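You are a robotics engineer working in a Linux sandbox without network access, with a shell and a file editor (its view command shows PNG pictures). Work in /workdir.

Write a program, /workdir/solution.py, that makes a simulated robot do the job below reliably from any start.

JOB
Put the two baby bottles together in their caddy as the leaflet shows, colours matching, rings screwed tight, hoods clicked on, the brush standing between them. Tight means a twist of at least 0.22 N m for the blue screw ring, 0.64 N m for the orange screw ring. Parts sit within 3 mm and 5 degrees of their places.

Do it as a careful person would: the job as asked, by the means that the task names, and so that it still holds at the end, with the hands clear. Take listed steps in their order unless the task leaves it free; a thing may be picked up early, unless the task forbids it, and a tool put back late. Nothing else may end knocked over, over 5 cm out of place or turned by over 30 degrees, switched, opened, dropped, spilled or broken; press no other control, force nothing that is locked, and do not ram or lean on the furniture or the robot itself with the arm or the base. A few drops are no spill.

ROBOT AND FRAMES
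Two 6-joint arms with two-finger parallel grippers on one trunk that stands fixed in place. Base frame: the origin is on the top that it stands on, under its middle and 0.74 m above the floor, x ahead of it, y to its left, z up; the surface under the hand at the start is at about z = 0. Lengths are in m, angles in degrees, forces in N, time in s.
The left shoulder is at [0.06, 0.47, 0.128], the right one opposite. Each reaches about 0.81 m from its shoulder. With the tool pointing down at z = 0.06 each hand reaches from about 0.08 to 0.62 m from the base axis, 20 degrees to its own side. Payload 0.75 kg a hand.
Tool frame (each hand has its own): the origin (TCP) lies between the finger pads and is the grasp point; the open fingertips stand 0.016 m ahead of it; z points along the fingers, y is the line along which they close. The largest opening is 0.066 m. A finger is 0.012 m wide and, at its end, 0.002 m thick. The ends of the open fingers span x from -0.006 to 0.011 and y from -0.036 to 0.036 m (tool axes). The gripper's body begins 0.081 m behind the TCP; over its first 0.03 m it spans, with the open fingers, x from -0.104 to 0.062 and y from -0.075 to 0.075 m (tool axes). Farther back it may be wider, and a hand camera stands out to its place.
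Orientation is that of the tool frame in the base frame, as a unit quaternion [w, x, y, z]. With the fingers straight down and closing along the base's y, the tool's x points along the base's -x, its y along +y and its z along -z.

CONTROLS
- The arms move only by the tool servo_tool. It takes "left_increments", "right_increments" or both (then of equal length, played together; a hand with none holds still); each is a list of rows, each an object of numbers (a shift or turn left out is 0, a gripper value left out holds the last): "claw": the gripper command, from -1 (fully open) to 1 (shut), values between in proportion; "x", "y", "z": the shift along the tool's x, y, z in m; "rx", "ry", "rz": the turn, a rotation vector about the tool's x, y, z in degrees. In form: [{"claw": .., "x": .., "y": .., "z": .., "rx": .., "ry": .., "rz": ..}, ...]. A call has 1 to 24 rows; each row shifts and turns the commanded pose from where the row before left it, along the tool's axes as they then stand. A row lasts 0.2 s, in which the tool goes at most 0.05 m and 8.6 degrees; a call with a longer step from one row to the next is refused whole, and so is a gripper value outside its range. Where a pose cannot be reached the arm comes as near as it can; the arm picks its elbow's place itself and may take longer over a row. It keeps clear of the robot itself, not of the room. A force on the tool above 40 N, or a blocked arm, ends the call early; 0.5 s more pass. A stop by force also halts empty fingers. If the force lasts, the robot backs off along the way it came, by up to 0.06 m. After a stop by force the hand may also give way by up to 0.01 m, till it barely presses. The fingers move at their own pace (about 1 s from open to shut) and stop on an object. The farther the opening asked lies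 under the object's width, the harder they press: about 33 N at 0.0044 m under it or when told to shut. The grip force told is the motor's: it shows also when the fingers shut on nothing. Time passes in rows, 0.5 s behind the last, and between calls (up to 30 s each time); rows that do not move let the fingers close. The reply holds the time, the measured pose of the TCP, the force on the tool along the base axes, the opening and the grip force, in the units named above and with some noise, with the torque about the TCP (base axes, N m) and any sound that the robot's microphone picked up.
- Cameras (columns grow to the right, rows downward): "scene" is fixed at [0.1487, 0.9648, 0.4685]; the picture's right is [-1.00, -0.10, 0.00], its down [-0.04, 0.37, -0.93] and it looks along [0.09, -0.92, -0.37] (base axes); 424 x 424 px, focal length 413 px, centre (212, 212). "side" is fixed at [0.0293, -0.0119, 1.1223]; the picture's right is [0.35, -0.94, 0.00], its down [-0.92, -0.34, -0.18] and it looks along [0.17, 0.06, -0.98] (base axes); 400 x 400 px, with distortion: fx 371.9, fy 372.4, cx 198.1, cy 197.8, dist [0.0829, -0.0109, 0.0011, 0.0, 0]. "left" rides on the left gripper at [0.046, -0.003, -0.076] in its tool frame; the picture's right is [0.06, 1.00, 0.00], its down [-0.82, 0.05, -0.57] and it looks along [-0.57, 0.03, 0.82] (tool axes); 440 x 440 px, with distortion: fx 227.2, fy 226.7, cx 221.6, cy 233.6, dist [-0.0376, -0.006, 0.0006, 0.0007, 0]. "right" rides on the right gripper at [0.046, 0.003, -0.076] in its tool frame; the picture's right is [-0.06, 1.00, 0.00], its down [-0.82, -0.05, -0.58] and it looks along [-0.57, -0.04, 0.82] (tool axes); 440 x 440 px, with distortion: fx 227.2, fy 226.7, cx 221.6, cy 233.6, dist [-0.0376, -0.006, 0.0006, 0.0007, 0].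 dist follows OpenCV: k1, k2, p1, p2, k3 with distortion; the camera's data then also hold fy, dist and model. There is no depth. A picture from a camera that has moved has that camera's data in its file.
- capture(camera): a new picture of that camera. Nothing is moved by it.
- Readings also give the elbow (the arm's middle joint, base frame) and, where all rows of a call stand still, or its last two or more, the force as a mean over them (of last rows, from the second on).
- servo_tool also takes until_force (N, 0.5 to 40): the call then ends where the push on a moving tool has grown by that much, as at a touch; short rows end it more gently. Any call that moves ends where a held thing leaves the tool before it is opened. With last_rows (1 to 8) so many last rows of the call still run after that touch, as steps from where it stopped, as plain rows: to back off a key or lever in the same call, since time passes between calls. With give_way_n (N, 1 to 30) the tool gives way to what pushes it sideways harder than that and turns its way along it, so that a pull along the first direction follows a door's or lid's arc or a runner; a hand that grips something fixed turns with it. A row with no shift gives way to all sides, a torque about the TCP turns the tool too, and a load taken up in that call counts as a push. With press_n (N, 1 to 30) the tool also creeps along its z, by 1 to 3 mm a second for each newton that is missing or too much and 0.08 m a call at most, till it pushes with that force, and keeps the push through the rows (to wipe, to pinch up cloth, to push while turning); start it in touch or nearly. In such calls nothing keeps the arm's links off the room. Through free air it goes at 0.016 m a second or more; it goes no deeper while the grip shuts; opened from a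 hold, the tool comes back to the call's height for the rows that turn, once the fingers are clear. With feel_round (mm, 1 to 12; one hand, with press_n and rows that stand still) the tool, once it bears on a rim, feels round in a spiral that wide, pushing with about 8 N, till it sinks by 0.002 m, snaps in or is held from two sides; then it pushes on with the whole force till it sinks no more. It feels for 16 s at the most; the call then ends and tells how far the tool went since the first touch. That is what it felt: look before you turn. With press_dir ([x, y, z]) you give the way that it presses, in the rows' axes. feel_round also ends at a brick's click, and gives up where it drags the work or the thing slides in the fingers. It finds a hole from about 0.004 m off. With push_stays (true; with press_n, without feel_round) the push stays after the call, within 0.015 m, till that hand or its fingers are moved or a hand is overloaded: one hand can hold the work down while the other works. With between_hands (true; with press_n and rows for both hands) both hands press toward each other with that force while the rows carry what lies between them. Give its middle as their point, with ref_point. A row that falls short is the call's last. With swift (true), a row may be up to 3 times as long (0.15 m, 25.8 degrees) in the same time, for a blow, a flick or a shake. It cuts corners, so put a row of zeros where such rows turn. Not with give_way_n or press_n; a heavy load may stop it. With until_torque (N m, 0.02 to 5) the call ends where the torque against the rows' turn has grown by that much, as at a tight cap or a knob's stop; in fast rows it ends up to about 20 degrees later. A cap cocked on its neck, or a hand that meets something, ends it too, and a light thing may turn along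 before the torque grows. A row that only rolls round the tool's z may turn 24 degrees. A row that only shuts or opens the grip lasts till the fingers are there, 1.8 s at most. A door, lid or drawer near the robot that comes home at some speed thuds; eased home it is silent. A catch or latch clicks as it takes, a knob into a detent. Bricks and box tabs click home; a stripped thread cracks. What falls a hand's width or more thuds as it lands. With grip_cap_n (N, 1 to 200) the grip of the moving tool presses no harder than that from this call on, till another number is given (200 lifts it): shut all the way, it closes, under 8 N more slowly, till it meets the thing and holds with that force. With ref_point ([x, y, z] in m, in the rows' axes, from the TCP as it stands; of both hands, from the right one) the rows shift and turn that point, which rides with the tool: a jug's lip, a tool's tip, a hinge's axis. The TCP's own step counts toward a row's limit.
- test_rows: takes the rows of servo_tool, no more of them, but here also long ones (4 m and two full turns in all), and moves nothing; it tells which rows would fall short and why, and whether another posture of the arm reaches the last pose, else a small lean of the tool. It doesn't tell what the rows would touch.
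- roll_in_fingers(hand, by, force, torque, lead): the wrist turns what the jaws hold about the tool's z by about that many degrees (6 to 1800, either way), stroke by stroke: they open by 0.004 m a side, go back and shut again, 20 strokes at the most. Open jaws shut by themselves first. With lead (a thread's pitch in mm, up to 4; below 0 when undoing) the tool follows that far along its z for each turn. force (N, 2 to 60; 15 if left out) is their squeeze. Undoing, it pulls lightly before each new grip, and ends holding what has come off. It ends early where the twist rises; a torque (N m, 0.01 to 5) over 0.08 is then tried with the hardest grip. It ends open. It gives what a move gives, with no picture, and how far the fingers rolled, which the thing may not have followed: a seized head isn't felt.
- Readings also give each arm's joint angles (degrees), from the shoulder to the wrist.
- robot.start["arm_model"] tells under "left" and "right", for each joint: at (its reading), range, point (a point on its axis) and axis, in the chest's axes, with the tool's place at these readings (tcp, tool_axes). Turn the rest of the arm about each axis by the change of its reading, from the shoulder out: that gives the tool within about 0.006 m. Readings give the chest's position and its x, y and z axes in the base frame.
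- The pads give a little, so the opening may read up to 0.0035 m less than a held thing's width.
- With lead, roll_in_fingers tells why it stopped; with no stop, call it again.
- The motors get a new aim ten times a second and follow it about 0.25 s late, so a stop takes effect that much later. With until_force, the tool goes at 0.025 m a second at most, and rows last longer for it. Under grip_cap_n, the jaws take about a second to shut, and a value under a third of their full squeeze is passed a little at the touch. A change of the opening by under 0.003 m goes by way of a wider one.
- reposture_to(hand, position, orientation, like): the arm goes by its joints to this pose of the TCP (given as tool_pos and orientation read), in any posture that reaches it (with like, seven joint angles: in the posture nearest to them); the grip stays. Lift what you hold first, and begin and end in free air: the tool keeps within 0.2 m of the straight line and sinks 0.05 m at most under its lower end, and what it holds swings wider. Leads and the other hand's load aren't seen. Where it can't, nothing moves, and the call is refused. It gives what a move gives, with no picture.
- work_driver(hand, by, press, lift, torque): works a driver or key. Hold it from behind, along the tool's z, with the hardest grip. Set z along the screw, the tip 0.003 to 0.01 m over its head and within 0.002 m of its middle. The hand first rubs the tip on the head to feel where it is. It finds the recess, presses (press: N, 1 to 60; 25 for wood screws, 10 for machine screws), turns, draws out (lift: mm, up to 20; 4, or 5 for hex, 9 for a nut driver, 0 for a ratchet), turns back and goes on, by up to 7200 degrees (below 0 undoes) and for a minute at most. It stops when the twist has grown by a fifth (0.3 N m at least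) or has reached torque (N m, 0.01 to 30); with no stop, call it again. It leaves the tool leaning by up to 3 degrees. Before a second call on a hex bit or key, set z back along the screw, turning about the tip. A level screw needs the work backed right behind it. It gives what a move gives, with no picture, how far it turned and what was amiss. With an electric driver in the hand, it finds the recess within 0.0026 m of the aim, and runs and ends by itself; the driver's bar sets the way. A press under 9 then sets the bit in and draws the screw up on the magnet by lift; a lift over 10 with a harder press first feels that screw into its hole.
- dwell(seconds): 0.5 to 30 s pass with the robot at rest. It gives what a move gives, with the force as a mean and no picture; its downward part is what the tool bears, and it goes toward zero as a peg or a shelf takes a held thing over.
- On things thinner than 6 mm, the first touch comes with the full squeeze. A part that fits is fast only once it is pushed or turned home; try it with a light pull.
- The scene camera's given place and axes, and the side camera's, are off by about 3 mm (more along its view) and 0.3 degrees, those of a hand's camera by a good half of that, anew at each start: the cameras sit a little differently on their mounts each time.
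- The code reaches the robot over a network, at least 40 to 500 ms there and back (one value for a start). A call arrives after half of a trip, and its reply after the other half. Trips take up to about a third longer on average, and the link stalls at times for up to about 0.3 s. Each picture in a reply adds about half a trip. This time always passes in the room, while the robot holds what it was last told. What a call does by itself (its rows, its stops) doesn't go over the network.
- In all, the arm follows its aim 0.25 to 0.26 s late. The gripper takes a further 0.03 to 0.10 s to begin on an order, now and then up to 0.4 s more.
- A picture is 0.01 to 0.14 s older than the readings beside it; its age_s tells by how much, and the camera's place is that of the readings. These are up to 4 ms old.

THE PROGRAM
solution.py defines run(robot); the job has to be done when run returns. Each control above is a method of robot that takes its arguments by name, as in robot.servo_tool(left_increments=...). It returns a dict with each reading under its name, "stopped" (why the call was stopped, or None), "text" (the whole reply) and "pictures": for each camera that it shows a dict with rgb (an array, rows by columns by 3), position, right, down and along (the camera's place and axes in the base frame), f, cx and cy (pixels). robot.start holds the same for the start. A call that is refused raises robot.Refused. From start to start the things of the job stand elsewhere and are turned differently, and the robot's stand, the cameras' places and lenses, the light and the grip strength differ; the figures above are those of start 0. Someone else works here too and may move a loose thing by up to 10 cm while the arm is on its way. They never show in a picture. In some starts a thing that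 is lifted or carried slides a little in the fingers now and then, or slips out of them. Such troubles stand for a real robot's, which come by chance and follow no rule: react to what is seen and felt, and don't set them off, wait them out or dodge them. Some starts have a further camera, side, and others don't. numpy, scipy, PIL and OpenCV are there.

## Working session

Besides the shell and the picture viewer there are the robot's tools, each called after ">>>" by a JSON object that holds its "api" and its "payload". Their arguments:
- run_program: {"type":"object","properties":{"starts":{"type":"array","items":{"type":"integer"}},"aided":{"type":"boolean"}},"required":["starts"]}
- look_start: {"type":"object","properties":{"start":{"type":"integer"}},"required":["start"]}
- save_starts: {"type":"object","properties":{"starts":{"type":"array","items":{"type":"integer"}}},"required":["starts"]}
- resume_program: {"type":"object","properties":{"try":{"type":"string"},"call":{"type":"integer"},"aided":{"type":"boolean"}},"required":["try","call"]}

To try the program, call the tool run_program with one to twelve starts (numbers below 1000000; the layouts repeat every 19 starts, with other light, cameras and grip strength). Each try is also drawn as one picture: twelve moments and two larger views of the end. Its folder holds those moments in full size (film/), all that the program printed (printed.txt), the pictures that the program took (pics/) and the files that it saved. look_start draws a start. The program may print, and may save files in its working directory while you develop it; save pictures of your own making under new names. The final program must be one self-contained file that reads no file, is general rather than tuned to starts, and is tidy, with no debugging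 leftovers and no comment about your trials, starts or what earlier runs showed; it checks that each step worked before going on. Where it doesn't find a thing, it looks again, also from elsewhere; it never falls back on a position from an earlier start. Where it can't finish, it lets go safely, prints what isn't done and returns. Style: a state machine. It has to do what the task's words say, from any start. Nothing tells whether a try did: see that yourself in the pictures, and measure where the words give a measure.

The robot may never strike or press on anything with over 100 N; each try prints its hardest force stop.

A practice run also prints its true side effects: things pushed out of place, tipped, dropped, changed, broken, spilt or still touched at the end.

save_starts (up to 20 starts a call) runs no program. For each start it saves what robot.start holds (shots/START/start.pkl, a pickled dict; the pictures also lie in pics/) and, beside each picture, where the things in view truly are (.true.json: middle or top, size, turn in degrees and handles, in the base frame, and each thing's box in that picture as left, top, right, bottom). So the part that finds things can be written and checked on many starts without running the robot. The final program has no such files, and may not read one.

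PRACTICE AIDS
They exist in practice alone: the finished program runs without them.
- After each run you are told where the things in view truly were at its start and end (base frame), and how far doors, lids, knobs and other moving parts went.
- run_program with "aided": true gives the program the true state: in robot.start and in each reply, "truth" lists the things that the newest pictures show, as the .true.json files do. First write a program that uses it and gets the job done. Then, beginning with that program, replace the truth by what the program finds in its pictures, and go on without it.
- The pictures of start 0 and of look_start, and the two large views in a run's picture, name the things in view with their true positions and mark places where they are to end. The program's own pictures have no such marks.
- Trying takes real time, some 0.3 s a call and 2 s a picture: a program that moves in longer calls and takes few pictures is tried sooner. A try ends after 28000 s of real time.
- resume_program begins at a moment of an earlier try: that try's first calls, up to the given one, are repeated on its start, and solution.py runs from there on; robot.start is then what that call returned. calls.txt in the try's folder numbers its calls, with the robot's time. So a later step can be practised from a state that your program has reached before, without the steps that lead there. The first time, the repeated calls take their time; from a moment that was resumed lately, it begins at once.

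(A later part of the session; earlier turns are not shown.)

```bash
cd /workdir; cat src/c_shapes.py; cat dev/build.sh; cat dev/harness.py; cat dev/xh.py
```

```text
# -------------------------------------------------------------------------------------- shapes


class Lathe:
    """A round shape from its profile: (radius, height) in mm, from the foot upward.

    Each of the pieces names the first and last profile point of a convex part of the solid.
    """

    def __init__(self, profile, pieces, lying=None, height=None):
        self.profile = np.array(profile, float) / 1000
        self.height = self.profile[-1, 1] if height is None else height
        self.radius = self.profile[:, 0].max()
        self.lying = lying
        self.pieces = [self.bounding_planes(self.profile[a:b + 1]) for a, b in pieces]
        if height is not None:
            self.pieces.append(self.bounding_planes(np.array([[0.009, self.profile[-1, 1]], [0.009, height]])))
        closed = np.vstack([[0, self.profile[0, 1]], self.profile, [0, self.profile[-1, 1]]])
        steps = np.diff(closed, axis=0)
        self.slopes = np.arctan2(-steps[:, 0], steps[:, 1])

    @staticmethod
    def bounding_planes(profile):
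        slopes = {0.0} | {round(float(np.arctan2(a[0] - b[0], b[1] - a[1])), 1)
                          for a, b in zip(profile, profile[1:]) if b[1] - a[1] > 0.004}
        planes = [[0, 0, 1, profile[:, 1].max()], [0, 0, -1, -profile[:, 1].min()]]
        for slope in slopes:
            c, s = np.cos(slope), np.sin(slope)
            planes += [[c * np.cos(a), c * np.sin(a), s, (profile @ [c, s]).max()] for a in np.arange(12) * np.pi / 6]
        return np.array(planes)

    def outline(self, eye, spacing):
        """Points and normals where rays from the eye graze the shape, all in its own frame."""
        distance, bearing = max(np.hypot(eye[0], eye[1]), 1e-6), np.arctan2(eye[1], eye[0])
        found = []
        for a, b, slope in zip(self.profile, self.profile[1:], self.slopes[1:]):
            count = int(round(norm(b - a) / spacing))
            if count and np.cos(slope) > 1e-3:
                c = (a[0] + np.tan(slope) * (a[1] - eye[2])) / distance
                if abs(c) < 1:
                    along = a + np.outer((np.arange(count) + 0.5) / count, b - a)
                    found += [np.c_[along, np.full(count, sign * np.arccos(c)), np.full(count, slope)] for sign in (1, -1)]
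        for (r, h), below, above in zip(self.profile, self.slopes, self.slopes[1:]):
            count = int(2 * np.pi * r / spacing)
            if above > below and count:
                around = (np.arange(count) + 0.5) * 2 * np.pi / count
                slope = np.arctan((distance * np.cos(around) - r) / (h - eye[2] + 1e-9))
                found.append(np.c_[np.tile([r, h], (count, 1)), around, slope][(slope > below) & (slope < above)])
        r, h, around, slope = np.vstack(found).T
        c, s = np.cos(around + bearing), np.sin(around + bearing)
        return np.c_[r * c, r * s, h], np.c_[np.cos(slope) * c, np.cos(slope) * s, np.sin(slope)]

    def radius_at(self, height):
        return float(np.interp(height, self.profile[:, 1] + 1e-9 * np.arange(len(self.profile)), self.profile[:, 0]))

    def balls(self):
        """Balls that roughly fill the shape, as rows of x, y, z, radius."""
        balls = []
        for h in np.linspace(0.004, self.height - 0.004, int(self.height / 0.014) + 2):
            r = max(self.radius_at(h - 0.004), self.radius_at(h + 0.004), 0.006)
            balls += [[0, 0, h, r]] if r < 0.01 else [[*((r - 0.007) * flat(a))[:2], h, 0.007] for a in np.arange(8) * np.pi / 4]
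        return np.array(balls)


class Block:
    """A convex prism: a section in y and z (mm, anticlockwise), drawn out along x."""

    def __init__(self, length, section):
        section, half = np.array(section, float) / 1000, length / 2000
        self.height, self.radius = section[:, 1].max(), half
        steps = unit(np.roll(section, -1, 0) - section)
        sides = np.c_[np.zeros(len(section)), steps[:, 1], -steps[:, 0]]
        ends = np.array([[1.0, 0, 0], [-1.0, 0, 0]])
        self.pieces = [np.c_[np.vstack([sides, ends]), np.r_[np.sum(sides[:, 1:] * section, 1), half, half]]]
        self.edges = []
        for i, (a, b) in enumerate(zip(section, np.roll(section, -1, 0))):
            self.edges.append((np.r_[-half, a], np.r_[half, a], sides[i - 1], sides[i]))
            self.edges += [(np.r_[end[0] * half, a], np.r_[end[0] * half, b], sides[i], end) for end in ends]

    def outline(self, eye, spacing):
        points, normals = [], []
        for a, b, one, other in self.edges:
            if (one @ (eye - a)) * (other @ (eye - a)) < 0:
                count = max(2, int(norm(b - a) / spacing / 2))
                normal = unit(np.cross(b - a, eye - a))
                points.append(a + np.outer((np.arange(count) + 0.5) / count, b - a))
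                normals.append(np.tile(normal * np.sign(normal @ (one + other)), (count, 1)))
        return np.vstack(points), np.vstack(normals)


SHAPES = {
    "bottle": Lathe([(27, 0), (27, 93), (21, 102), (21, 118)], [(0, 2), (2, 3)], lying=(0, 1)),
    "tube": Lathe([(3.8, 0), (3.8, 62), (21, 62), (21, 71), (11.5, 71), (11.5, 75)], [(0, 1), (2, 3), (4, 5)], lying=(0, 2)),
    "teat": Lathe([(21, 0), (21, 3), (16.5, 3), (16.5, 15), (14.3, 21.5), (6.5, 28), (5.5, 32), (6.3, 38), (4, 44)],
                  [(0, 1), (2, 5), (5, 8)], lying=(1, 7)),
    "ring": Lathe([(27.7, 0), (27.7, 19.5), (25.3, 19.5), (25.3, 28)], [(0, 1), (2, 3)], lying=(0, 1)),
    "hood": Lathe([(28, 0), (28, 18), (24, 37), (16, 50)], [(0, 3)], lying=(1, 2)),
    "brush": Lathe([(7.6, 0), (7.6, 109), (2, 115)], [(0, 2)], lying=(0, 1), height=0.152),
    "caddy": Block(220, [(-42, 0), (42, 0), (42, 30), (-42, 30)]),
    "stand": Block(150, [(-28, 0), (28, 0), (28, 70), (-28, 70)]),
    "leaflet": Block(420, [(-96, 0), (96, 0), (62, 265)]),
    "trunk": Lathe([(50, 0), (50, 40), (36, 60), (36, 120)], [(0, 2), (2, 3)]),
    "pole": Lathe([(26, 0), (26, 700)], [(0, 1)]),
    "arm base": Lathe([(105, 0), (105, 22), (68, 22), (68, 190)], [(0, 1), (2, 3)]),
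}


class Thing:
    """Something on the table, with the place of its foot and its axes once it is found."""

    def __init__(self, kind, colour=None, foot=None, axes=None):
        self.kind, self.colour, self.shape = kind, colour, SHAPES[kind]
        self.foot, self.axes = foot, np.eye(3) if axes is None else axes

    def __str__(self):
        return f"{self.colour} {self.kind}"

    @property
    def axis(self):
        return self.axes[:, 2]

    @property
    def middle(self):
        return self.foot + self.axis * self.shape.height / 2

    def at(self, foot, axes=None):
        return Thing(self.kind, self.colour, foot, self.axes if axes is None else axes)


class Solids:
    """The convex pieces of some things, for distances and lines of sight."""

    def __init__(self, things):
        pieces = [(piece[:, :3] @ t.axes.T, piece[:, 3], t.foot) for t in things for piece in t.shape.pieces]
        self.normals = np.vstack([normals for normals, _, _ in pieces]).astype(np.float32)
        self.offsets = np.concatenate([offsets + normals @ foot for normals, offsets, foot in pieces]).astype(np.float32)
        self.starts = np.cumsum([0] + [len(offsets) for _, offsets, _ in pieces[:-1]])

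    def heights(self, points):
        return self.normals @ points.T.astype(np.float32) - self.offsets[:, None]

    def distance(self, points):
        return np.maximum.reduceat(self.heights(points), self.starts).min(0)

    def hide(self, eye, points, margin=0.0):
        """Which of the points cannot be seen from the eye."""
        near, far = self.heights(eye[None]) - margin, self.heights(points) - margin
        crossing = near / np.where(np.abs(near - far) < 1e-9, 1e-9, near - far)
        entry = np.where(near > 0, np.where(far > 0, 2.0, crossing), 0.0)
        leave = np.where((near <= 0) & (far > 0), crossing, 1.0)
        return (np.maximum.reduceat(entry, self.starts) < np.minimum.reduceat(leave, self.starts)).any(0)


FIXTURES = [Thing("trunk", foot=np.zeros(3)), Thing("pole", foot=np.array([0.0, 0.0, 0.08]), axes=about_y(-18 * DEG)),
            *(Thing("arm base", foot=SHOULDER[side] * [1, 1, 0]) for side in SIDES)]

FINGER_BALLS = np.array([(x, y, z, r) for xs, y, z, r in (
    ((-2, 2.5, 7), 2, 13.5, 2.5), ((-2, 7), 4, 6, 4), ((-3, 7), 6.5, -3, 6.5), ((-6, 9), 11, -14, 10),
    ((-11, 11), 13, -28, 12), ((-16, 16), 15, -45, 13), ((-10, 10), 17, -60, 14)) for x in xs]) / 1000
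BRACKET_BALLS = np.array([(-58, 0, -120, 22)] + [(x, y, z, 20) for x, z in ((-82, -114), (-102, -108)) for y in (-10, 10)]) / 1000
PALM_BALLS = np.array([(x, y, -83, 18) for x in (-9, 6) for y in range(-63, 64, 21)] + [
    (-14, 0, -112, 36), (49, 0, -79, 14), (30, 0, -82, 10), (0, 0, -145, 30), (0, 0, -175, 32), (0, 0, -200, 36)]) / 1000


def hand_balls(gap):
    """Balls that cover a hand, in its tool frame: first the bracket, last the fingers."""
    finger = FINGER_BALLS + [0, gap / 2, 0, 0]
    return np.vstack([BRACKET_BALLS, PALM_BALLS, finger, finger * [1, -1, 1, 1]])


def placed(balls, p, R):
    return np.c_[balls[:, :3] @ R.T + p, balls[:, 3]]


def arm_balls(side, q, hand):
    """Balls that cover an arm in the base frame: first the forearm, then those of the hand."""
    elbow, wrist, p, R, _ = links(side, q)
    forearm = np.c_[elbow + np.outer(np.linspace(0, 0.88, 8), wrist - elbow), np.linspace(0.05, 0.032, 8)]
    return np.vstack([forearm, placed(hand, p, R)])


def ball_gaps(a, b):
    return norm(a[..., :, None, :3] - b[..., None, :, :3]) - a[..., :, None, 3] - b[..., None, :, 3]


#!/bin/sh
cat /workdir/src/[a-z]_*.py > /workdir/dev/core.py
import pickle, time, numpy as np
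from kin import *
class Log:
    "wraps the robot; keeps every call and reply"
    def __init__(s,robot):
        s._r=robot; s.log=[('start',{},robot.start,None)]; s.start=robot.start; s.Refused=robot.Refused; s.last=robot.start; s.note=None
    def __getattr__(s,n):
        f=getattr(s._r,n)
        def g(**k):
            r=f(**k); s.log.append((n,k,r,s.note))
            if 'time' in r and 'left_tool_pos' in r: s.last=r
            return r
        return g
    def save(s): pickle.dump(s.log,open('log.pkl','wb'))
def short(r,h):
    return f"t={r['time']:.1f} p={r[h+'_tool_pos']} q={r[h+'_orientation']} F={r[h+'_ft_force']} T={r[h+'_ft_torque']} gap={r[h+'_finger_gap']} gf={r[h+'_gripper_force']} j={r[h+'_joint angles']} stop={r['stopped']}"
class Arm:
    def __init__(s,rb,h):
        s.rb=rb; s.h=h; s.sync()
    def sync(s):
        s.p,s.R=s.meas()
    def meas(s):
        r=s.rb.last; return np.array(r[s.h+'_tool_pos']),Rq(r[s.h+'_orientation'])
    def rows(s,p,R,step=0.03,turn=7,claw=None):
        w=logR(s.R.T@R); d=np.array(p)-s.p
        n=max(1,int(np.ceil(max(np.linalg.norm(d)/step,np.degrees(np.linalg.norm(w))/turn))))
        out=[]; Rc=s.R
        for i in range(n):
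            t=Rc.T@d/n; a=np.degrees(w/n)
            row=dict(x=t[0],y=t[1],z=t[2],rx=a[0],ry=a[1],rz=a[2])
            row={k:float(v) for k,v in row.items()}
            if claw is not None: row['claw']=claw
            out.append(row); Rc=Rc@rv(w/n)
        s.p=np.array(p,float); s.R=R
        return out
    def go(s,p,R,step=0.03,turn=7,claw=None,hold=1,**k):
        rows=s.rows(p,R,step,turn,claw)+[{}]*hold
        for i in range(0,len(rows),24):
            s.rb.note=(s.h,s.p.copy(),s.R.copy())
            r=s.rb.servo_tool(**{s.h+'_increments':rows[i:i+24]},**k)
            if r['stopped']: print('STOP',r['stopped']); s.sync(); break
        return r
def truth(r,name):
    return [t for t in r['truth'] if name in t['name']]

BAND=np.radians([0.2,0.5,0.42,0.08,0.08,0.2])
class CArm:
    "calibrated arm with dead band compensation"
    def __init__(s,rb,h,dq):
        s.rb=rb; s.h=h; s.dq=np.radians(dq); s.push=np.zeros(6); s.q=joints(rb.last,h); s.read(); s.cp,s.cR=fk(h,s.q)
    def read(s):
        r=s.rb.last; q=ik(s.h,np.array(r[s.h+'_tool_pos']),Rq(r[s.h+'_orientation']),joints(r,s.h))
        s.q=q if q is not None else joints(r,s.h); return s.q
    def pose(s): return fk(s.h,s.read()+s.dq)
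    def resync(s): s.push[:]=0; s.cp,s.cR=fk(s.h,s.read())
    def plan(s,way,step=0.03,turn=7,comp=True):
        q=s.read().copy(); p0,R0=s.pose(); push=s.push.copy()
        qc=ik(s.h,s.cp,s.cR,q); bias=qc-q-BAND*push; rows=[]; cp,cR=s.cp,s.cR
        for p,R in way:
            p=np.array(p,float); w=logR(R0.T@R); n=max(1,int(np.ceil(max(np.linalg.norm(p-p0)/step,np.degrees(np.linalg.norm(w))/turn))))
            for i in range(1,n+1):
                qn=ik(s.h,p0+(p-p0)*i/n,R0@rv(w*i/n),q+s.dq)
                assert ok(qn),('unreachable',p,qn)
                qn=qn-s.dq; d=qn-q
                if comp: push=np.clip(push+np.sign(d)*2*np.clip((np.abs(d)-np.radians(.03))/np.radians(.06),0,1),-1,1)
                q=qn; p1,R1=fk(s.h,q+bias+BAND*push)
                t=cR.T@(p1-cp); a=np.degrees(logR(cR.T@R1)); rows.append({k:float(v) for k,v in zip(('x','y','z','rx','ry','rz'),np.r_[t,a])}); cp,cR=p1,R1
            p0,R0=p,R
        return rows,cp,cR,push
    def go(s,p,R,step=0.03,turn=7,claw=None,hold=2,via=(),comp=True,**k):
        rows,s.cp,s.cR,s.push=s.plan(list(via)+[(p,R)],step,turn,comp)
        rows+=[{} for _ in range(hold)]
        if claw is not None: rows[0]['claw']=claw
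        for i in range(0,len(rows),24):
            r=s.rb.servo_tool(**{s.h+'_increments':rows[i:i+24]},**k)
            if r['stopped']: print('STOP',r['stopped']); s.resync(); break
        return r
    def err(s,p,R):
        p1,R1=s.pose(); return (p1-p)*1000,np.degrees(logR(R1@R.T))
    def settle(s,p,R,tol=0.6,n=6,**k):
        s.go(p,R,**k); out=[]
        for i in range(n):
            e,a=s.err(p,R); out.append(round(float(np.linalg.norm(e)),1))
            if np.linalg.norm(e)<tol and np.linalg.norm(a)<.6: break
            s.go(p,R)
        print('settle',s.h,out,np.round(s.err(p,R),1).tolist())
    def claw(s,c,n=1,**k):
        return s.rb.servo_tool(**{s.h+'_increments':[{'claw':c}]+[{}]*(n-1)},**k)
    def raw(s,rows,**k):
        r=s.rb.servo_tool(**{s.h+'_increments':rows},**k)
        for w in rows:
            s.cp=s.cp+s.cR@[w.get(a,0) for a in 'xyz']; s.cR=s.cR@rv(np.radians([w.get(a,0) for a in('rx','ry','rz')]))
        if r['stopped'] or k.get('press_n'): s.resync()
        return r
    def show(s,tag=''):
        p,R=s.pose(); r=s.rb.last; h=s.h
        print(tag,h,'p',np.round(p*1000,1),'z',np.round(R[:,2],3),'yaw %.0f'%np.degrees(np.arctan2(-R[0,1],R[1,1])),'F',r[h+'_ft_force'],'T',r[h+'_ft_torque'],'gap',r[h+'_finger_gap'],r[h+'_gripper_force'],'stop',r['stopped'],extra(r))
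def extra(r):
    skip=('tool_pos','orientation','ft_force','ft_torque','finger_gap','gripper_force','joint angles','elbow','chest','time:','joints allow','mean force')
    return [l for l in r['text'].split('\n') if not any(k in l for k in skip)]
DQ0={'left':[0.31,0.33,-0.22,-0.22,0.7,-2.3],'right':[-0.73,-0.18,-0.16,2.13,0.57,-2.76]}
def things(rb,names=None):
    for n,k,r,_ in rb.log[::-1]:
        if 'truth' in r:
            for t in r['truth']:
                if names is None or any(x in t['name'] for x in names): print('   T',t['name'],t['centre'],'yaw',t['yaw'],'tilt',t['tilt'],t['foot_top_z'])
            return
def wrap(main):
    import sys,traceback
    def run(robot):
        rb=Log(robot); old=sys.stdout; sys.stdout=open('out.txt','w'); np.set_printoptions(suppress=True,linewidth=200)
        try: main(rb)
        except Exception: traceback.print_exc(file=sys.stdout); traceback.print_exc(file=old)
        finally: rb.save(); sys.stdout.flush(); sys.stdout=old
    return run
def up(a,z):
    p,R=a.pose(); return a.go([p[0],p[1],z],R)
def over(a,xy,z,R,safe=0.2,**k):
    p,R0=a.pose(); s=max(safe,z)
    a.go([xy[0],xy[1],s],R,via=[([p[0],p[1],max(s,p[2])],R0)]); a.settle([xy[0],xy[1],z],R,tol=1.0,n=4,**k)
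def lower(a,xy,zs,R,step=0.01):
    for z in zs:
        a.go([xy[0],xy[1],z],R,step=step,hold=1); a.show('  z%.3f'%z)
def gap2claw(g): return 1-2*g/0.066
def snap(rb,*cams,names=None):
    for c in cams: rb.capture(camera=c)
    things(rb,names)
def fine(a,p,R,n=5,tol=0.7):
    "approach from above in two stages, then trim sideways with the wrist"
    p=np.array(p,float)
    a.go(p+[0,0,0.012],R,step=0.02); a.go(p+[0,0,0.003],R,step=0.005,hold=1); out=[]
    for i in range(n):
        e,_=a.err(p,R); out.append(np.round(e,1).tolist())
        if np.linalg.norm(e[:2])<tol and abs(e[2])<1.2: break
        trim(a,p,R)
    print('fine',a.h,out)
def trim(a,p,R,zt=1.2):
    q=a.read()+a.dq; p0,R0=a.pose(); e=p-p0
    if abs(e[2])*1000>zt or np.linalg.norm(e[:2])>0.004: return a.go(p,R,hold=1)
    J=jac(a.h,q); d=np.linalg.lstsq(J[:2,3:5],e[:2],rcond=None)[0]; q=q+np.r_[0,0,0,d,0]
    return a.go(*fk(a.h,q),hold=1)
def touch(a,xy,R,zmin,step=0.0015,f=3.5):
    z=a.pose()[0][2]; F=[]
    while z>zmin:
        z0=a.pose()[0][2]; z=z0-step; r=a.go([*xy,z],R,hold=2); a.show('  touch'); F.append(r[a.h+'_mean force'][2])
        if F[-1]>min(F)+f: return True
def where(rb,name,near):
    for n,k,r,_ in rb.log[::-1]:
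        if 'truth' in r:
            c=[t for t in r['truth'] if name in t['name']]
            if c: return min(c,key=lambda t:np.hypot(t['centre'][0]-near[0],t['centre'][1]-near[1]))
"experiment helpers on top of core"
from core import *
from harness import Log, wrap as hwrap, things, snap, where, DQ0, extra
def show(a,tag=''):
    p,R=a.pose; r=a.link.state
    print(tag,a.side,'p',np.round(p*1000,1),'z',np.round(R[:,2],3),'yaw %.0f'%np.degrees(np.arctan2(-R[0,1],R[1,1])),'F',np.round(a.force,1),'T',a.reading('ft_torque'),'gap',a.gap,extra(r) or '')
def setup(rb):
    k=Link(rb)
    for s in SIDES: k.arms[s].offset=np.radians(DQ0[s])
    return k,k.arms['left'],k.arms['right']
def D(yaw,pitch=0): return facing(yaw*DEG,pitch*DEG)
def V(*a): return np.array(a,float)
def jgo(a,p,R,near=None):
    q=nearest_posture(a.side,np.array(p,float),R,a.q if near is None else near); q0=a.q
    return a.follow([q0+(q-q0)*t for t in (.5,.9,1)])
def st(a,p,R,**k):
    n=len(a.link.robot.log); e0=(a.pose[0]-p)*1000; ok=a.settle(np.array(p,float),R,**k)
    print('settle',a.side,ok,len(a.link.robot.log)-n,'calls',e0.round(1),'->',((a.pose[0]-p)*1000).round(1),(turn_of(a.pose[1]@R.T)/DEG).round(1),'sag',(a.sag/DEG).round(2))
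def over(a,xy,z,R,safe=0.21):
    p,R0=a.pose; a.slide(V(p[0],p[1],max(safe,p[2])),rest=0); jgo(a,V(*xy,safe),R)
    if abs(z-safe)>1e-3: a.slide(V(*xy,z),R,step=.03)
    st(a,V(*xy,z),R,along=.004)
```

```bash
cd /workdir; cat dev/vis.py; cat dev/t3.py; cat dev/t5.py; cat dev/t11.py; cat dev/mont.py
```

```text
import numpy as np, cv2
from kin import *
class Cam:
    def __init__(s,pic,R=None,t=None):
        s.pic=pic; s.fx=pic['f']; s.fy=pic.get('fy',pic['f']); s.cx=pic['cx']; s.cy=pic['cy']
        s.dist=np.array(pic.get('dist',np.zeros(5)),float)
        if R is None:
            U,_,V=np.linalg.svd(np.array([pic['right'],pic['down'],pic['along']],float).T); R=U@V; t=np.array(pic['position'],float)
        s.R=R; s.t=t
    def proj(s,P):
        c=(np.asarray(P)-s.t)@s.R; z=np.maximum(c[...,2],1e-3); x=c[...,0]/z; y=c[...,1]/z
        k1,k2,p1,p2,k3=s.dist; r2=np.minimum(x*x+y*y,3.0); f=1+r2*(k1+r2*(k2+r2*k3))
        return np.stack([s.fx*(x*f+2*p1*x*y+p2*(r2+2*x*x))+s.cx, s.fy*(y*f+p1*(r2+2*y*y)+2*p2*x*y)+s.cy],-1)
    def ray(s,uv):
        K=np.array([[s.fx,0,s.cx],[0,s.fy,s.cy],[0,0,1]])
        n=cv2.undistortPointsIter(np.asarray(uv,float).reshape(-1,1,2),K,s.dist,None,None,(3,30,1e-9)).reshape(-1,2)
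        d=np.c_[n,np.ones(len(n))]@s.R.T
        return d/np.linalg.norm(d,axis=1,keepdims=True)
def sample(im,uv):
    uv=np.asarray(uv,np.float32); sh=uv.shape[:-1]; m=uv.reshape(sh[0],-1,2)
    return cv2.remap(im,m,None,cv2.INTER_CUBIC,borderMode=cv2.BORDER_REPLICATE).reshape(*sh,-1)
MOUNT={'left':(rv(np.radians([-28.102,-26.452,83.623])),np.array([.0459,-.0027,-.076])),'right':(rv(np.radians([-26.9,-28.524,90.215])),np.array([.0459,.0027,-.076]))}
CAL0={'left':([0.31,0.33,-0.22,-0.22,0.7,-2.3],[-.21,0,0],[-.06,-1.03,.16]),'right':([-0.73,-0.18,-0.16,2.13,0.57,-2.76],[-.18,-.14,0],[.33,-.54,1.8])}
def calcam(pic,h,last,cal=None):
    dq,mr,mt=(cal or CAL0)[h]; c=Cam(pic); Rm,tm=MOUNT[h]; R=c.R@Rm.T; q=ik(h,c.t-R@tm,R,joints(last,h))
    p,R=fk(h,q+np.radians(dq)); R2=R@rv(np.radians(mr)); c=Cam(pic,R2@Rm,p+R2@tm+R@np.array(mt)/1000); c.tool=(p,R); return c
from vis import *; from mont import *
from scipy.optimize import least_squares
import sys
def circle(c,r,n):
    a=np.arange(n)*2*np.pi/n; u=np.c_[np.cos(a),np.sin(a),0*a]
    return np.array(c)+r*u,u
def model(g):
    s,ro,ri,rh,hl,hw=g
    P=[];N=[];K=[]
    for sx in(1,-1):
        p,u=circle([sx*s,0,.03],ro,60); P.append(p);N.append(u);K+=[0]*60
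        p,u=circle([sx*s,0,.03],ri,60); P.append(p);N.append(-u);K+=[1]*60
    p,u=circle([0,0,.03],rh,16); P.append(p);N.append(u);K+=[2]*16
    for sy in(1,-1):
        x=np.linspace(-.105,.105,50); P.append(np.c_[x,0*x+sy*hw,0*x+.03]); N.append(np.tile([0,-sy,0],(50,1)));K+=[3]*50
        y=np.linspace(-.038,.038,20); P.append(np.c_[0*y+sy*hl,y,0*y+.03]); N.append(np.tile([-sy,0,0],(20,1)));K+=[3]*20
    return np.vstack(P),np.vstack(N).astype(float),np.array(K)   # N points to the white
def normals(c,P,N):
    uv=c.proj(P); T=np.cross([0,0,1],N); t=c.proj(P+T*1e-4)-uv; t/=np.linalg.norm(t,axis=1,keepdims=True)
    n=np.c_[-t[:,1],t[:,0]]; sg=np.sign(((c.proj(P+N*1e-4)-uv)*n).sum(1)); return uv,n*sg[:,None]
def find(im,mask,uv,n,L):
    s=np.arange(-L,L+.01,.25); pr=sample(im,uv[:,None]+s[None,:,None]*n[:,None])[...,0]
    g=pr[:,4:]-pr[:,:-4]; s=s[2:-2]; k=np.argmax(g*np.exp(-.5*(s/(1.5*L))**2),1); ok=(k>0)&(k<len(s)-1); k=np.clip(k,1,len(s)-2); i=np.arange(len(k))
    a,b,c=g[i,k-1],g[i,k],g[i,k+1]; d=s[k]+.25*np.clip(.5*(a-c)/(a-2*b+c-1e-9),-1,1)
    e=uv+d[:,None]*n; ok&=(b>10)&(e>3).all(1)&(e<436).all(1); ij=np.clip(e.astype(int),0,439); ok&=~mask[ij[:,1],ij[:,0]]
    return e,ok
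def fitimg(pic,mask,Rc,C,g):
    c0=Cam(pic); P,N,K=model(g); P=P@Rc.T+C; N=N@Rc.T
    im=pic['rgb'].min(2).astype(np.float32); gx=cv2.Sobel(cv2.GaussianBlur(im,(0,0),1.2),5,1,0)/8; gy=cv2.Sobel(cv2.GaussianBlur(im,(0,0),1.2),5,0,1)/8; gx[mask]=0; gy[mask]=0
    best=(-1,)
    for roll in(-4,-2,0,2,4):
        c=Cam(pic,c0.R@Rz(np.radians(roll)),c0.t); uv,n=normals(c,P[::2],N[::2]); d=np.stack(np.meshgrid(np.arange(-30,31),np.arange(-30,31)),-1).reshape(-1,2)
        q=np.round(uv[None]+d[:,None]).astype(int); ins=((q>=0)&(q<440)).all(-1); q=np.clip(q,0,439)
        sc=(np.clip(gx[q[...,1],q[...,0]]*n[:,0]+gy[q[...,1],q[...,0]]*n[:,1],-10,10)*ins).mean(1); k=sc.argmax()
        if sc[k]>best[0]: best=(sc[k],uv,d[k])
    mk=lambda x:Cam(pic,rv(x[:3])@c0.R,c0.t+x[3:])
    x=least_squares(lambda x:np.r_[(mk(x).proj(P[::2])-best[1]-best[2]).ravel(),x[:3]/.05*5,x[3:]/.01*5],np.zeros(6)).x
    for L in(4,3,2,1.5,1.5):
        uv,n=normals(mk(x),P,N); e,ok=find(im,mask,uv,n,L)
        if ok.sum()<40: return None
        res=least_squares(lambda x:np.r_[((mk(x).proj(P[ok])-e[ok])*n[ok]).sum(1),x[:3]/.05*.3,x[3:]/.02*.3],x,loss='cauchy',f_scale=L/6); x=res.x
    return dict(x=x,e=e,n=n,ok=ok,res=res.fun[:-6],K=K,c0=c0,pic=pic)
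if __name__=='__main__':
  g=np.array([.068,.0375,.032,.009,.11,.042]); ALL={}
  for it in range(2):
    obs=[]
    for run in['004_start0','004_start1','004_start7']:
        PP=pics(run)
        for h in['left','right']:
            Q=[p for p in PP if p[1]==h]; mask=cv2.dilate((np.median([p[2]['rgb'].max(2) for p in Q],0)<45).astype(np.uint8),np.ones((7,7)))>0
            for p in Q:
                t=[t for t in p[4]['truth'] if 'caddy' in t['name']]
                if not t: continue
                t=t[0]; Rc=Rz(np.radians(t['yaw'])); C=np.array(t['centre'])*[1,1,0]
                o=fitimg(p[2],mask,Rc,C,g)
                if o: o.update(run=run,h=h,Rc=Rc,C=C,last=p[3],i=p[0]); obs.append(o)
    good=[o for o in obs if o['ok'].sum()>300 and np.median(np.abs(o['res']))<.35][:30]
    def f(v):
        gg=np.r_[v[:5],v[5]]; gg[4]=.11; P,N,K=model(gg); out=[]
        for i,o in enumerate(good):
            x=v[6+6*i:12+6*i]; c=Cam(o['pic'],rv(x[:3])@o['c0'].R,o['c0'].t+x[3:]); ok=o['ok']
            out.append(((c.proj(P[ok]@o['Rc'].T+o['C'])-o['e'][ok])*o['n'][ok]).sum(1))
        return np.concatenate(out)
    v=least_squares(f,np.r_[g,np.concatenate([o['x'] for o in good])],loss='cauchy',f_scale=.3,x_scale=.01,max_nfev=15).x; g=v[:6]; print(len(good),np.round(g*1000,2))
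  for o in obs:
    if o['ok'].sum()>250: print(o['run'],o['h'],o['i'],o['ok'].sum(),'med %.2f'%np.median(np.abs(o['res'])),'rot',np.round(np.degrees(o['x'][:3]),1),'t',np.round(o['x'][3:]*1000,1))
  pickle.dump((g,obs),open('/tmp/obs.pkl','wb'))
from t3 import *
np.set_printoptions(suppress=True,linewidth=200,precision=2)
g,obs=pickle.load(open('/tmp/obs.pkl','rb')); P,N,K=model(g)
def qof(o):
    # joints from the camera's place (4 decimals)
    r=o['last'];h=o['h']; return ik(h,np.array(r[h+'_tool_pos']),Rq(r[h+'_orientation']))
for run in sorted({o['run'] for o in obs}):
  for h in['left','right']:
    O=[o for o in obs if o['run']==run and o['h']==h and o['ok'].sum()>200 and np.median(np.abs(o['res']))<.25]
    for o in O:
        o['q']=qof(o); p,R=fk(h,o['q']); o['rel']=(R.T@o['c0'].R,R.T@(o['c0'].t-p)); o['tr']=(p,R)
    Rm=Rot.from_matrix([o['rel'][0] for o in O]).mean().as_matrix(); tm=np.mean([o['rel'][1] for o in O],0)
    print(run,h,len(O),'mount',tm*1000,'sd',np.std([o['rel'][1] for o in O],0)*1000)
    for o in O:
        p,R=o['c0'].t-o['c0'].R@Rm.T@tm,o['c0'].R@Rm.T; o['q']=ik(h,p,R)
    def res(v,use):
        out=[]
        for o in O:
            q=o['q']; dq=np.zeros(6)
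            if 'j' in use: dq=dq+v[6:12]
            if 'g' in use:
                p,R,ax,pt=fk(h,q,True); cm=[(pt[1]+pt[2])/2,(pt[2]+pt[3])/2,pt[3]+R[:,2]*.08]; m=[.8,.9,1.0]
                tq=np.array([0]+[sum(np.cross(cm[k]-pt[j],[0,0,-9.8*m[k]])@ax[j] for k in range(min(j-1,2),3)) for j in range(1,6)])
                dq=dq+v[15:21]*tq
            p,R=fk(h,q+dq); c=Cam(o['pic'],R@rv(v[:3])@Rm,p+R@(rv(v[:3])@tm+v[3:6])); ok=o['ok']
            W=P[ok]@(Rz(v[14])@o['Rc']).T+o['C']+[v[12],v[13],0]
            out.append(((c.proj(W)-o['e'][ok])*o['n'][ok]).sum(1))
        return out
    for use in['t','tj','tjg']:
        pri=np.r_[[.1]*3,[.01]*3,[.03]*6,.0005,.0005,.006,[.005]*6]
        s=least_squares(lambda v:np.r_[np.concatenate(res(v,use)),v/pri],np.zeros(21),loss='soft_l1',x_scale=pri); v=s.x
        print('  ',use,'rot',np.degrees(v[:3]),'t',v[3:6]*1000,'dq',np.degrees(v[6:12]),'comp',np.degrees(v[15:21]),'rms',np.array([1.48*np.median(np.abs(r)) for r in res(v,use)]).round(1))
    print('   elbow', [tuple(np.round(Rz(-o['q'][0])@(np.array(o['last'][h+'_elbow'])-fk(h,o['q'],True)[3][2])*1000,1).tolist()) for o in O[:6]])
from core import *
import pickle
np.set_printoptions(suppress=True,linewidth=200,precision=2)
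rng=np.random.default_rng(0)
Rm=turn(np.radians([-28.102,-26.452,83.623])); tm=np.array([.0459,-.0027,-.076])
obst=Solids(FIXTURES+[Thing('leaflet',foot=np.array([.47,y,0]),axes=about_z(-np.pi/2)) for y in(-.2,.2)])
hb=hand_balls(.066)
def proj(q,x,P):
    p,R=tool_pose('left',q+x[:6]); Rc=R@turn(x[6:9])@Rm; t=p+R@(tm+x[9:12]); c=(P-t)@Rc
    return 227*c[:,:2]/np.maximum(c[:,2:],1e-3)+[221.6,233.6],c[:,2],t
def seen(q,P):
    uv,z,t=proj(q,np.zeros(12),P); b=arm_balls('left',q,hb)[-30:]; d=unit(P-t); s=(b[:,:3]-t)@d.T
    hid=(np.sqrt(np.maximum(norm(b[:,:3]-t)[:,None]**2-s**2,0))<b[:,3:]+.002).any(0)
    return (z>.05)&(uv>5).all(1)&(uv<435).all(1)&~hid,z,t
cads=[np.array([[cx+dx,cy+dy,.03] for dx in(-.04,0,.04) for dy in np.linspace(-.11,.11,7)]) for cx,cy in((.18,-.1),(.3,-.11),(.3,.03),(.18,.05),(.25,.1))]
G=np.array([[x,y,.02] for x in np.arange(-.02,.53,.05) for y in np.arange(-.5,.51,.05) if np.hypot(x,y)>.07 and np.hypot(x-.06,abs(y)-.47)>.14])
Gm=G*[1,-1,1]
C=[]
while len(C)<2500:
    v=(rng.integers(8,43),rng.integers(-8,43),rng.integers(23,38),rng.integers(-18,18)*10,rng.integers(-2,10)*5,rng.integers(-5,6)*5)
    R=facing(v[3]*DEG,v[4]*DEG)@turn([v[5]*DEG,0,0]); q=posture('left',np.array(v[:3])/100,R)
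    if not within_limits(q,5*DEG) or q[4]<25*DEG or abs(q[5])>140*DEG or abs(q[3])>100*DEG or q[2]<28*DEG: continue
    b=arm_balls('left',q,hb)
    if (b[:,2]-b[:,3]).min()<.205 or (obst.distance(b[:,:3])-b[:,3]).min()<.03 or ball_gaps(b[:8],b[8:27]).min()<.015: continue
    I=[]
    for P in cads:
        s,z,t=seen(q,P); Q=P[s]; H=np.zeros((15,15))
        if s.mean()>.6:
            u0=proj(q,np.zeros(12),Q)[0].ravel(); J=[(proj(q,e*1e-5,Q)[0].ravel()-u0)/1e-5 for e in np.eye(12)]
            c=P.mean(0); J+=[(proj(q,np.zeros(12),Q+1e-5*d)[0].ravel()-u0)/1e-5 for d in(np.array([1,0,0]),np.array([0,1,0]),np.cross(UP,Q-c))]
            J=np.array(J).T; S=np.eye(len(u0))*.2**2+J[:,:6]@J[:,:6].T*(.04*DEG)**2; H=J.T@np.linalg.solve(S,J)
        I.append(H)
    cov=[]
    for g in(G,Gm):
        s,z,t=seen(q,g); el=(t[2]-.02)/norm(g-t); cov.append(s*np.clip(.4/norm(g-t),0,1.2)**2*(el>.5))
    C.append((v,q,np.array(I),cov[0]+cov[1]))
W=[posture('left',np.array(p),facing(h*DEG,t*DEG)) for p,h,t in(((.3,.05,.14),-60,0),((.25,-.05,.16),-60,15),((.2,.1,.15),20,0),((.2,.1,.15),-150,0),((.28,-.06,.07),-35,90),((.25,.05,.07),-100,90),((.4,.2,.05),-40,0))]
JW=[jacobian('left',q)[:3] for q in W]
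P0=np.diag(1/np.r_[np.array([.6,.4,.4,2.5,1,2.5])*DEG,[.25*DEG]*3,[.0015]*3,.002,.002,.3*DEG]**2)
def cost(S,show=False):
    I=sum(c[2] for c in S); e=[]
    for H in I:
        V=np.linalg.inv(H+P0); e.append([np.sqrt(np.trace(np.c_[J,np.zeros((3,6)),-np.eye(3)[:,:2],np.zeros(3)]@V@np.c_[J,np.zeros((3,6)),-np.eye(3)[:,:2],np.zeros(3)].T)) for J in JW])
    cv=sum(c[3] for c in S)
    if show: print(np.array(e)*1000,'cov',np.percentile(cv,[0,5,25,50]))
    return np.mean(e)*1000+2*np.mean(np.maximum(3-cv,0)**2)
S=[]
for n in range(8): S.append(min(C,key=lambda c:cost(S+[c])))
for it in range(2):
    for i in range(8): S[i]=min(C,key=lambda c:cost(S[:i]+S[i+1:]+[c]))
cost(S,True)
import itertools
home=np.radians([-35,-20,90,0,100,0])
best=min(itertools.permutations(range(8)),key=lambda o:sum(np.abs(a-b).max() for a,b in zip([home]+[S[i][1] for i in o],[S[i][1] for i in o]+[home])))
for i in best: print(tuple(map(int,S[i][0])),np.degrees(S[i][1]).round())
import sys,cv2,numpy as np,pickle
def mont(ims,cols,size=None,out='/workdir/v/a.png',labels=None):
    o=[]
    for i,im in enumerate(ims):
        im=np.ascontiguousarray(im)
        if size: im=cv2.resize(im,(size,int(size*im.shape[0]/im.shape[1])),interpolation=cv2.INTER_CUBIC)
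        else: im=im.copy()
        if labels is not None: cv2.putText(im,str(labels[i]),(4,16),0,0.55,(255,255,0),1,cv2.LINE_AA)
        o.append(im)
    while len(o)%cols: o.append(np.zeros_like(o[0]))
    cv2.imwrite(out,np.vstack([np.hstack(o[i:i+cols]) for i in range(0,len(o),cols)])[...,::-1])
def pics(run):
    log=pickle.load(open(f'/workdir/runs/{run}/log.pkl','rb')); out=[]; last=log[0][2]
    for i,(n,k,r,note) in enumerate(log):
        if 'left_tool_pos' in r: last=r
        if n=='capture': out.append((i,k['camera'],r['pictures'][k['camera']],last,r))
    return out
if __name__=='__main__':
    P=pics(sys.argv[1]); idx=eval(sys.argv[2]) if len(sys.argv)>2 else range(len(P))
    cols=int(sys.argv[3]) if len(sys.argv)>3 else 4; size=int(sys.argv[4]) if len(sys.argv)>4 else 440
    mont([P[i][2]['rgb'][::-1,::-1] if P[i][1] in('left','right') else P[i][2]['rgb'] for i in idx],cols,size,labels=[f'{i} c{P[i][0]} {P[i][1]}' for i in idx])
```

View /workdir/start0/pics/000_scene.png

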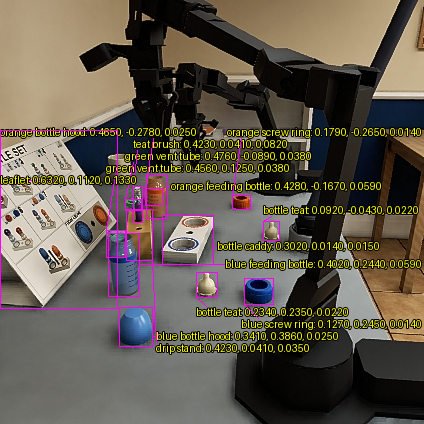

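View /workdir/start0/pics/000_side.png

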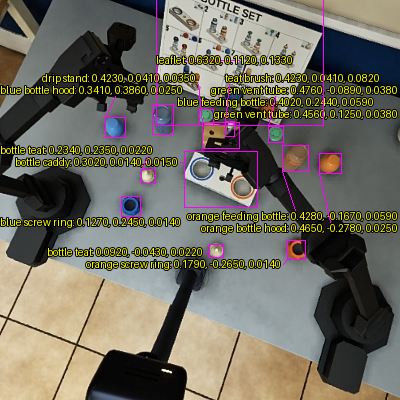

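```bash
cd /workdir; python3 - <<'E'
import pickle,os,numpy as np
for s in sorted(map(int,os.listdir('shots'))):
    d=pickle.load(open(f'shots/{s}/start.pkl','rb'))
    print(s,d['left_tool_pos'],d['right_tool_pos'],d['left_joint angles'][::3],d['right_joint angles'][::3],list(d['pictures']))
E
```

```text
0 [0.3054, 0.2868, 0.3405] [0.2875, -0.0034, 0.2153] [36.8, 74.5, 36.6] [64.0, 30.4, 63.5] ['scene', 'right', 'left', 'side']
1 [0.3788, 0.2782, 0.218] [0.344, -0.0718, 0.2159] [31.1, 88.0, 30.9] [54.5, 50.2, 54.0] ['scene', 'right', 'left', 'side']
2 [0.3049, 0.1797, 0.2776] [0.3315, -0.1164, 0.2374] [49.8, 73.2, 49.6] [52.4, 62.6, 52.0] ['scene', 'right', 'left', 'side']
3 [0.2927, 0.2001, 0.3078] [0.2873, -0.0189, 0.2156] [49.2, 71.8, 49.0] [63.3, 41.2, 62.8] ['scene', 'right', 'left', 'side']
4 [0.3674, 0.1983, 0.2176] [0.3419, -0.0794, 0.2157] [41.5, 78.1, 41.2] [54.1, 53.5, 53.6] ['scene', 'right', 'left', 'side']
5 [0.3342, 0.1126, 0.2165] [0.3177, -0.1513, 0.2175] [52.5, 65.7, 52.1] [51.0, 78.3, 50.5] ['scene', 'right', 'left', 'side']
6 [0.3088, 0.1731, 0.2639] [0.3356, -0.1039, 0.2163] [50.0, 74.6, 49.8] [53.0, 62.9, 52.5] ['scene', 'right', 'left', 'side']
7 [0.2868, 0.3058, 0.2991] [0.2868, -0.0142, 0.2158] [35.9, 90.4, 35.8] [63.5, 38.4, 63.0] ['scene', 'right', 'left', 'side']
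8 [0.3045, 0.1811, 0.2739] [0.334, -0.1103, 0.2167] [49.8, 74.4, 49.6] [52.7, 65.2, 52.2] ['scene', 'right', 'left', 'side']
9 [0.3265, 0.3189, 0.2907] [0.2872, -0.0069, 0.2156] [29.6, 87.4, 29.5] [63.8, 33.3, 63.3] ['scene', 'right', 'left', 'side']
10 [0.3604, 0.2116, 0.2178] [0.3467, -0.0541, 0.2156] [40.6, 82.0, 40.4] [55.4, 41.0, 54.8] ['scene', 'right', 'left', 'side']
11 [0.3405, 0.2438, 0.2664] [0.3445, -0.0691, 0.2157] [38.9, 81.0, 38.7] [54.7, 49.0, 54.1] ['scene', 'right', 'left', 'side']
12 [0.3847, 0.2415, 0.2177] [0.3418, -0.083, 0.216] [35.2, 81.8, 35.0] [53.9, 54.8, 53.6] ['scene', 'right', 'left', 'side']
13 [0.2878, 0.2068, 0.3117] [0.3517, -0.0275, 0.2068] [49.1, 72.9, 48.9] [56.6, 16.3, 56.0] ['scene', 'right', 'left', 'side']
14 [0.3008, 0.1877, 0.2775] [0.2834, -0.0492, 0.2703] [49.5, 75.7, 49.4] [62.0, 37.5, 61.5] ['scene', 'right', 'left', 'side']
15 [0.3033, 0.1829, 0.2822] [0.3325, -0.1155, 0.245] [49.7, 73.1, 49.5] [52.4, 60.2, 51.9] ['scene', 'right', 'left', 'side']
16 [0.3514, 0.0348, 0.2184] [0.3159, -0.2754, 0.334] [56.2, 24.8, 55.9] [37.3, 73.0, 37.1] ['scene', 'right', 'left', 'side']
17 [0.3204, 0.2694, 0.2468] [0.3427, -0.0766, 0.2165] [37.6, 92.2, 37.5] [54.3, 52.4, 53.6] ['scene', 'right', 'left', 'side']
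18 [0.3395, 0.0935, 0.2161] [0.3039, -0.1807, 0.2617] [53.4, 58.9, 52.9] [49.9, 77.6, 49.6] ['scene', 'right', 'left', 'side']
19 [0.3974, 0.4248, 0.2587] [0.2872, -0.0146, 0.2157] [7.7, 87.2, 7.7] [63.5, 38.8, 63.0] ['scene', 'right', 'left', 'side']
20 [0.3433, 0.2391, 0.2431] [0.3318, -0.1184, 0.25] [39.2, 84.7, 39.0] [52.3, 59.8, 51.8] ['scene', 'right', 'left', 'side']
25 [0.3258, 0.1363, 0.2174] [0.3288, -0.1246, 0.2164] [51.5, 73.4, 51.2] [52.1, 69.9, 51.6] ['scene', 'right', 'left', 'side']
26 [0.3214, 0.3239, 0.2934] [0.3947, -0.4699, 0.202] [29.2, 88.1, 29.1] [0.0, 99.3, -0.3] ['scene', 'right', 'left', 'side']
27 [0.3656, 0.202, 0.2176] [0.3257, -0.1339, 0.2172] [41.2, 79.2, 41.0] [51.7, 72.9, 51.4] ['scene', 'right', 'left', 'side']
31 [0.3869, 0.2508, 0.2181] [0.2738, -0.0896, 0.2676] [33.8, 82.6, 33.7] [60.6, 58.0, 60.1] ['scene', 'right', 'left', 'side']
44 [0.3177, 0.156, 0.2776] [0.3224, -0.1409, 0.217] [50.6, 65.7, 50.5] [51.4, 75.1, 51.0] ['scene', 'right', 'left', 'side']
45 [0.3833, 0.3331, 0.2533] [0.3498, -0.0351, 0.2156] [23.0, 86.0, 22.8] [56.3, 26.1, 55.8] ['scene', 'right', 'left', 'side']
50 [0.2825, 0.2143, 0.296] [0.3492, -0.0469, 0.2154] [49.0, 79.0, 48.8] [55.6, 36.2, 55.2] ['scene', 'right', 'left', 'side']
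63 [0.3593, 0.2138, 0.2178] [0.3388, -0.0909, 0.2162] [40.6, 82.6, 40.4] [53.7, 58.4, 53.1] ['scene', 'right', 'left', 'side']
64 [0.3121, 0.28, 0.2996] [0.2866, -0.0174, 0.2159] [37.0, 83.3, 36.9] [63.4, 40.6, 62.8] ['scene', 'right', 'left', 'side']
69 [0.2857, 0.2099, 0.2971] [0.2847, -0.0415, 0.2369] [49.0, 77.5, 48.9] [62.3, 46.2, 61.8] ['scene', 'right', 'left', 'side']
1001 [0.3143, 0.2768, 0.3375] [0.2874, -0.0008, 0.2186] [37.2, 72.5, 37.1] [64.2, 28.4, 63.5] ['scene', 'right', 'left', 'side']
1002 [0.3861, 0.3046, 0.2392] [0.3479, -0.0499, 0.2157] [26.9, 85.5, 26.8] [55.5, 38.6, 55.0] ['scene', 'right', 'left', 'side']
1003 [0.3437, 0.2386, 0.2492] [0.3403, -0.0883, 0.2163] [39.2, 83.4, 39.0] [53.7, 57.1, 53.2] ['scene', 'right', 'left', 'side']
1004 [0.3497, 0.0455, 0.2162] [0.2882, -0.2053, 0.2885] [55.7, 34.9, 55.3] [49.2, 78.4, 49.0] ['scene', 'right', 'left', 'side']
1005 [0.2955, 0.1957, 0.3079] [0.3496, -0.034, 0.2151] [49.4, 70.4, 49.1] [56.4, 25.7, 55.8] ['scene', 'right', 'left', 'side']
1006 [0.3406, 0.0886, 0.216] [0.3032, -0.1814, 0.2561] [53.6, 56.9, 53.2] [49.9, 79.1, 49.6] ['scene', 'right', 'left', 'side']
1007 [0.2732, 0.3678, 0.3416] [0.3947, -0.4703, 0.2021] [25.6, 87.1, 25.5] [0.0, 99.3, 0.3] ['scene', 'right', 'left', 'side']
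1008 [0.3145, 0.1626, 0.2889] [0.3318, -0.1159, 0.2169] [50.4, 64.9, 50.1] [52.4, 67.1, 52.0] ['scene', 'right', 'left', 'side']
```

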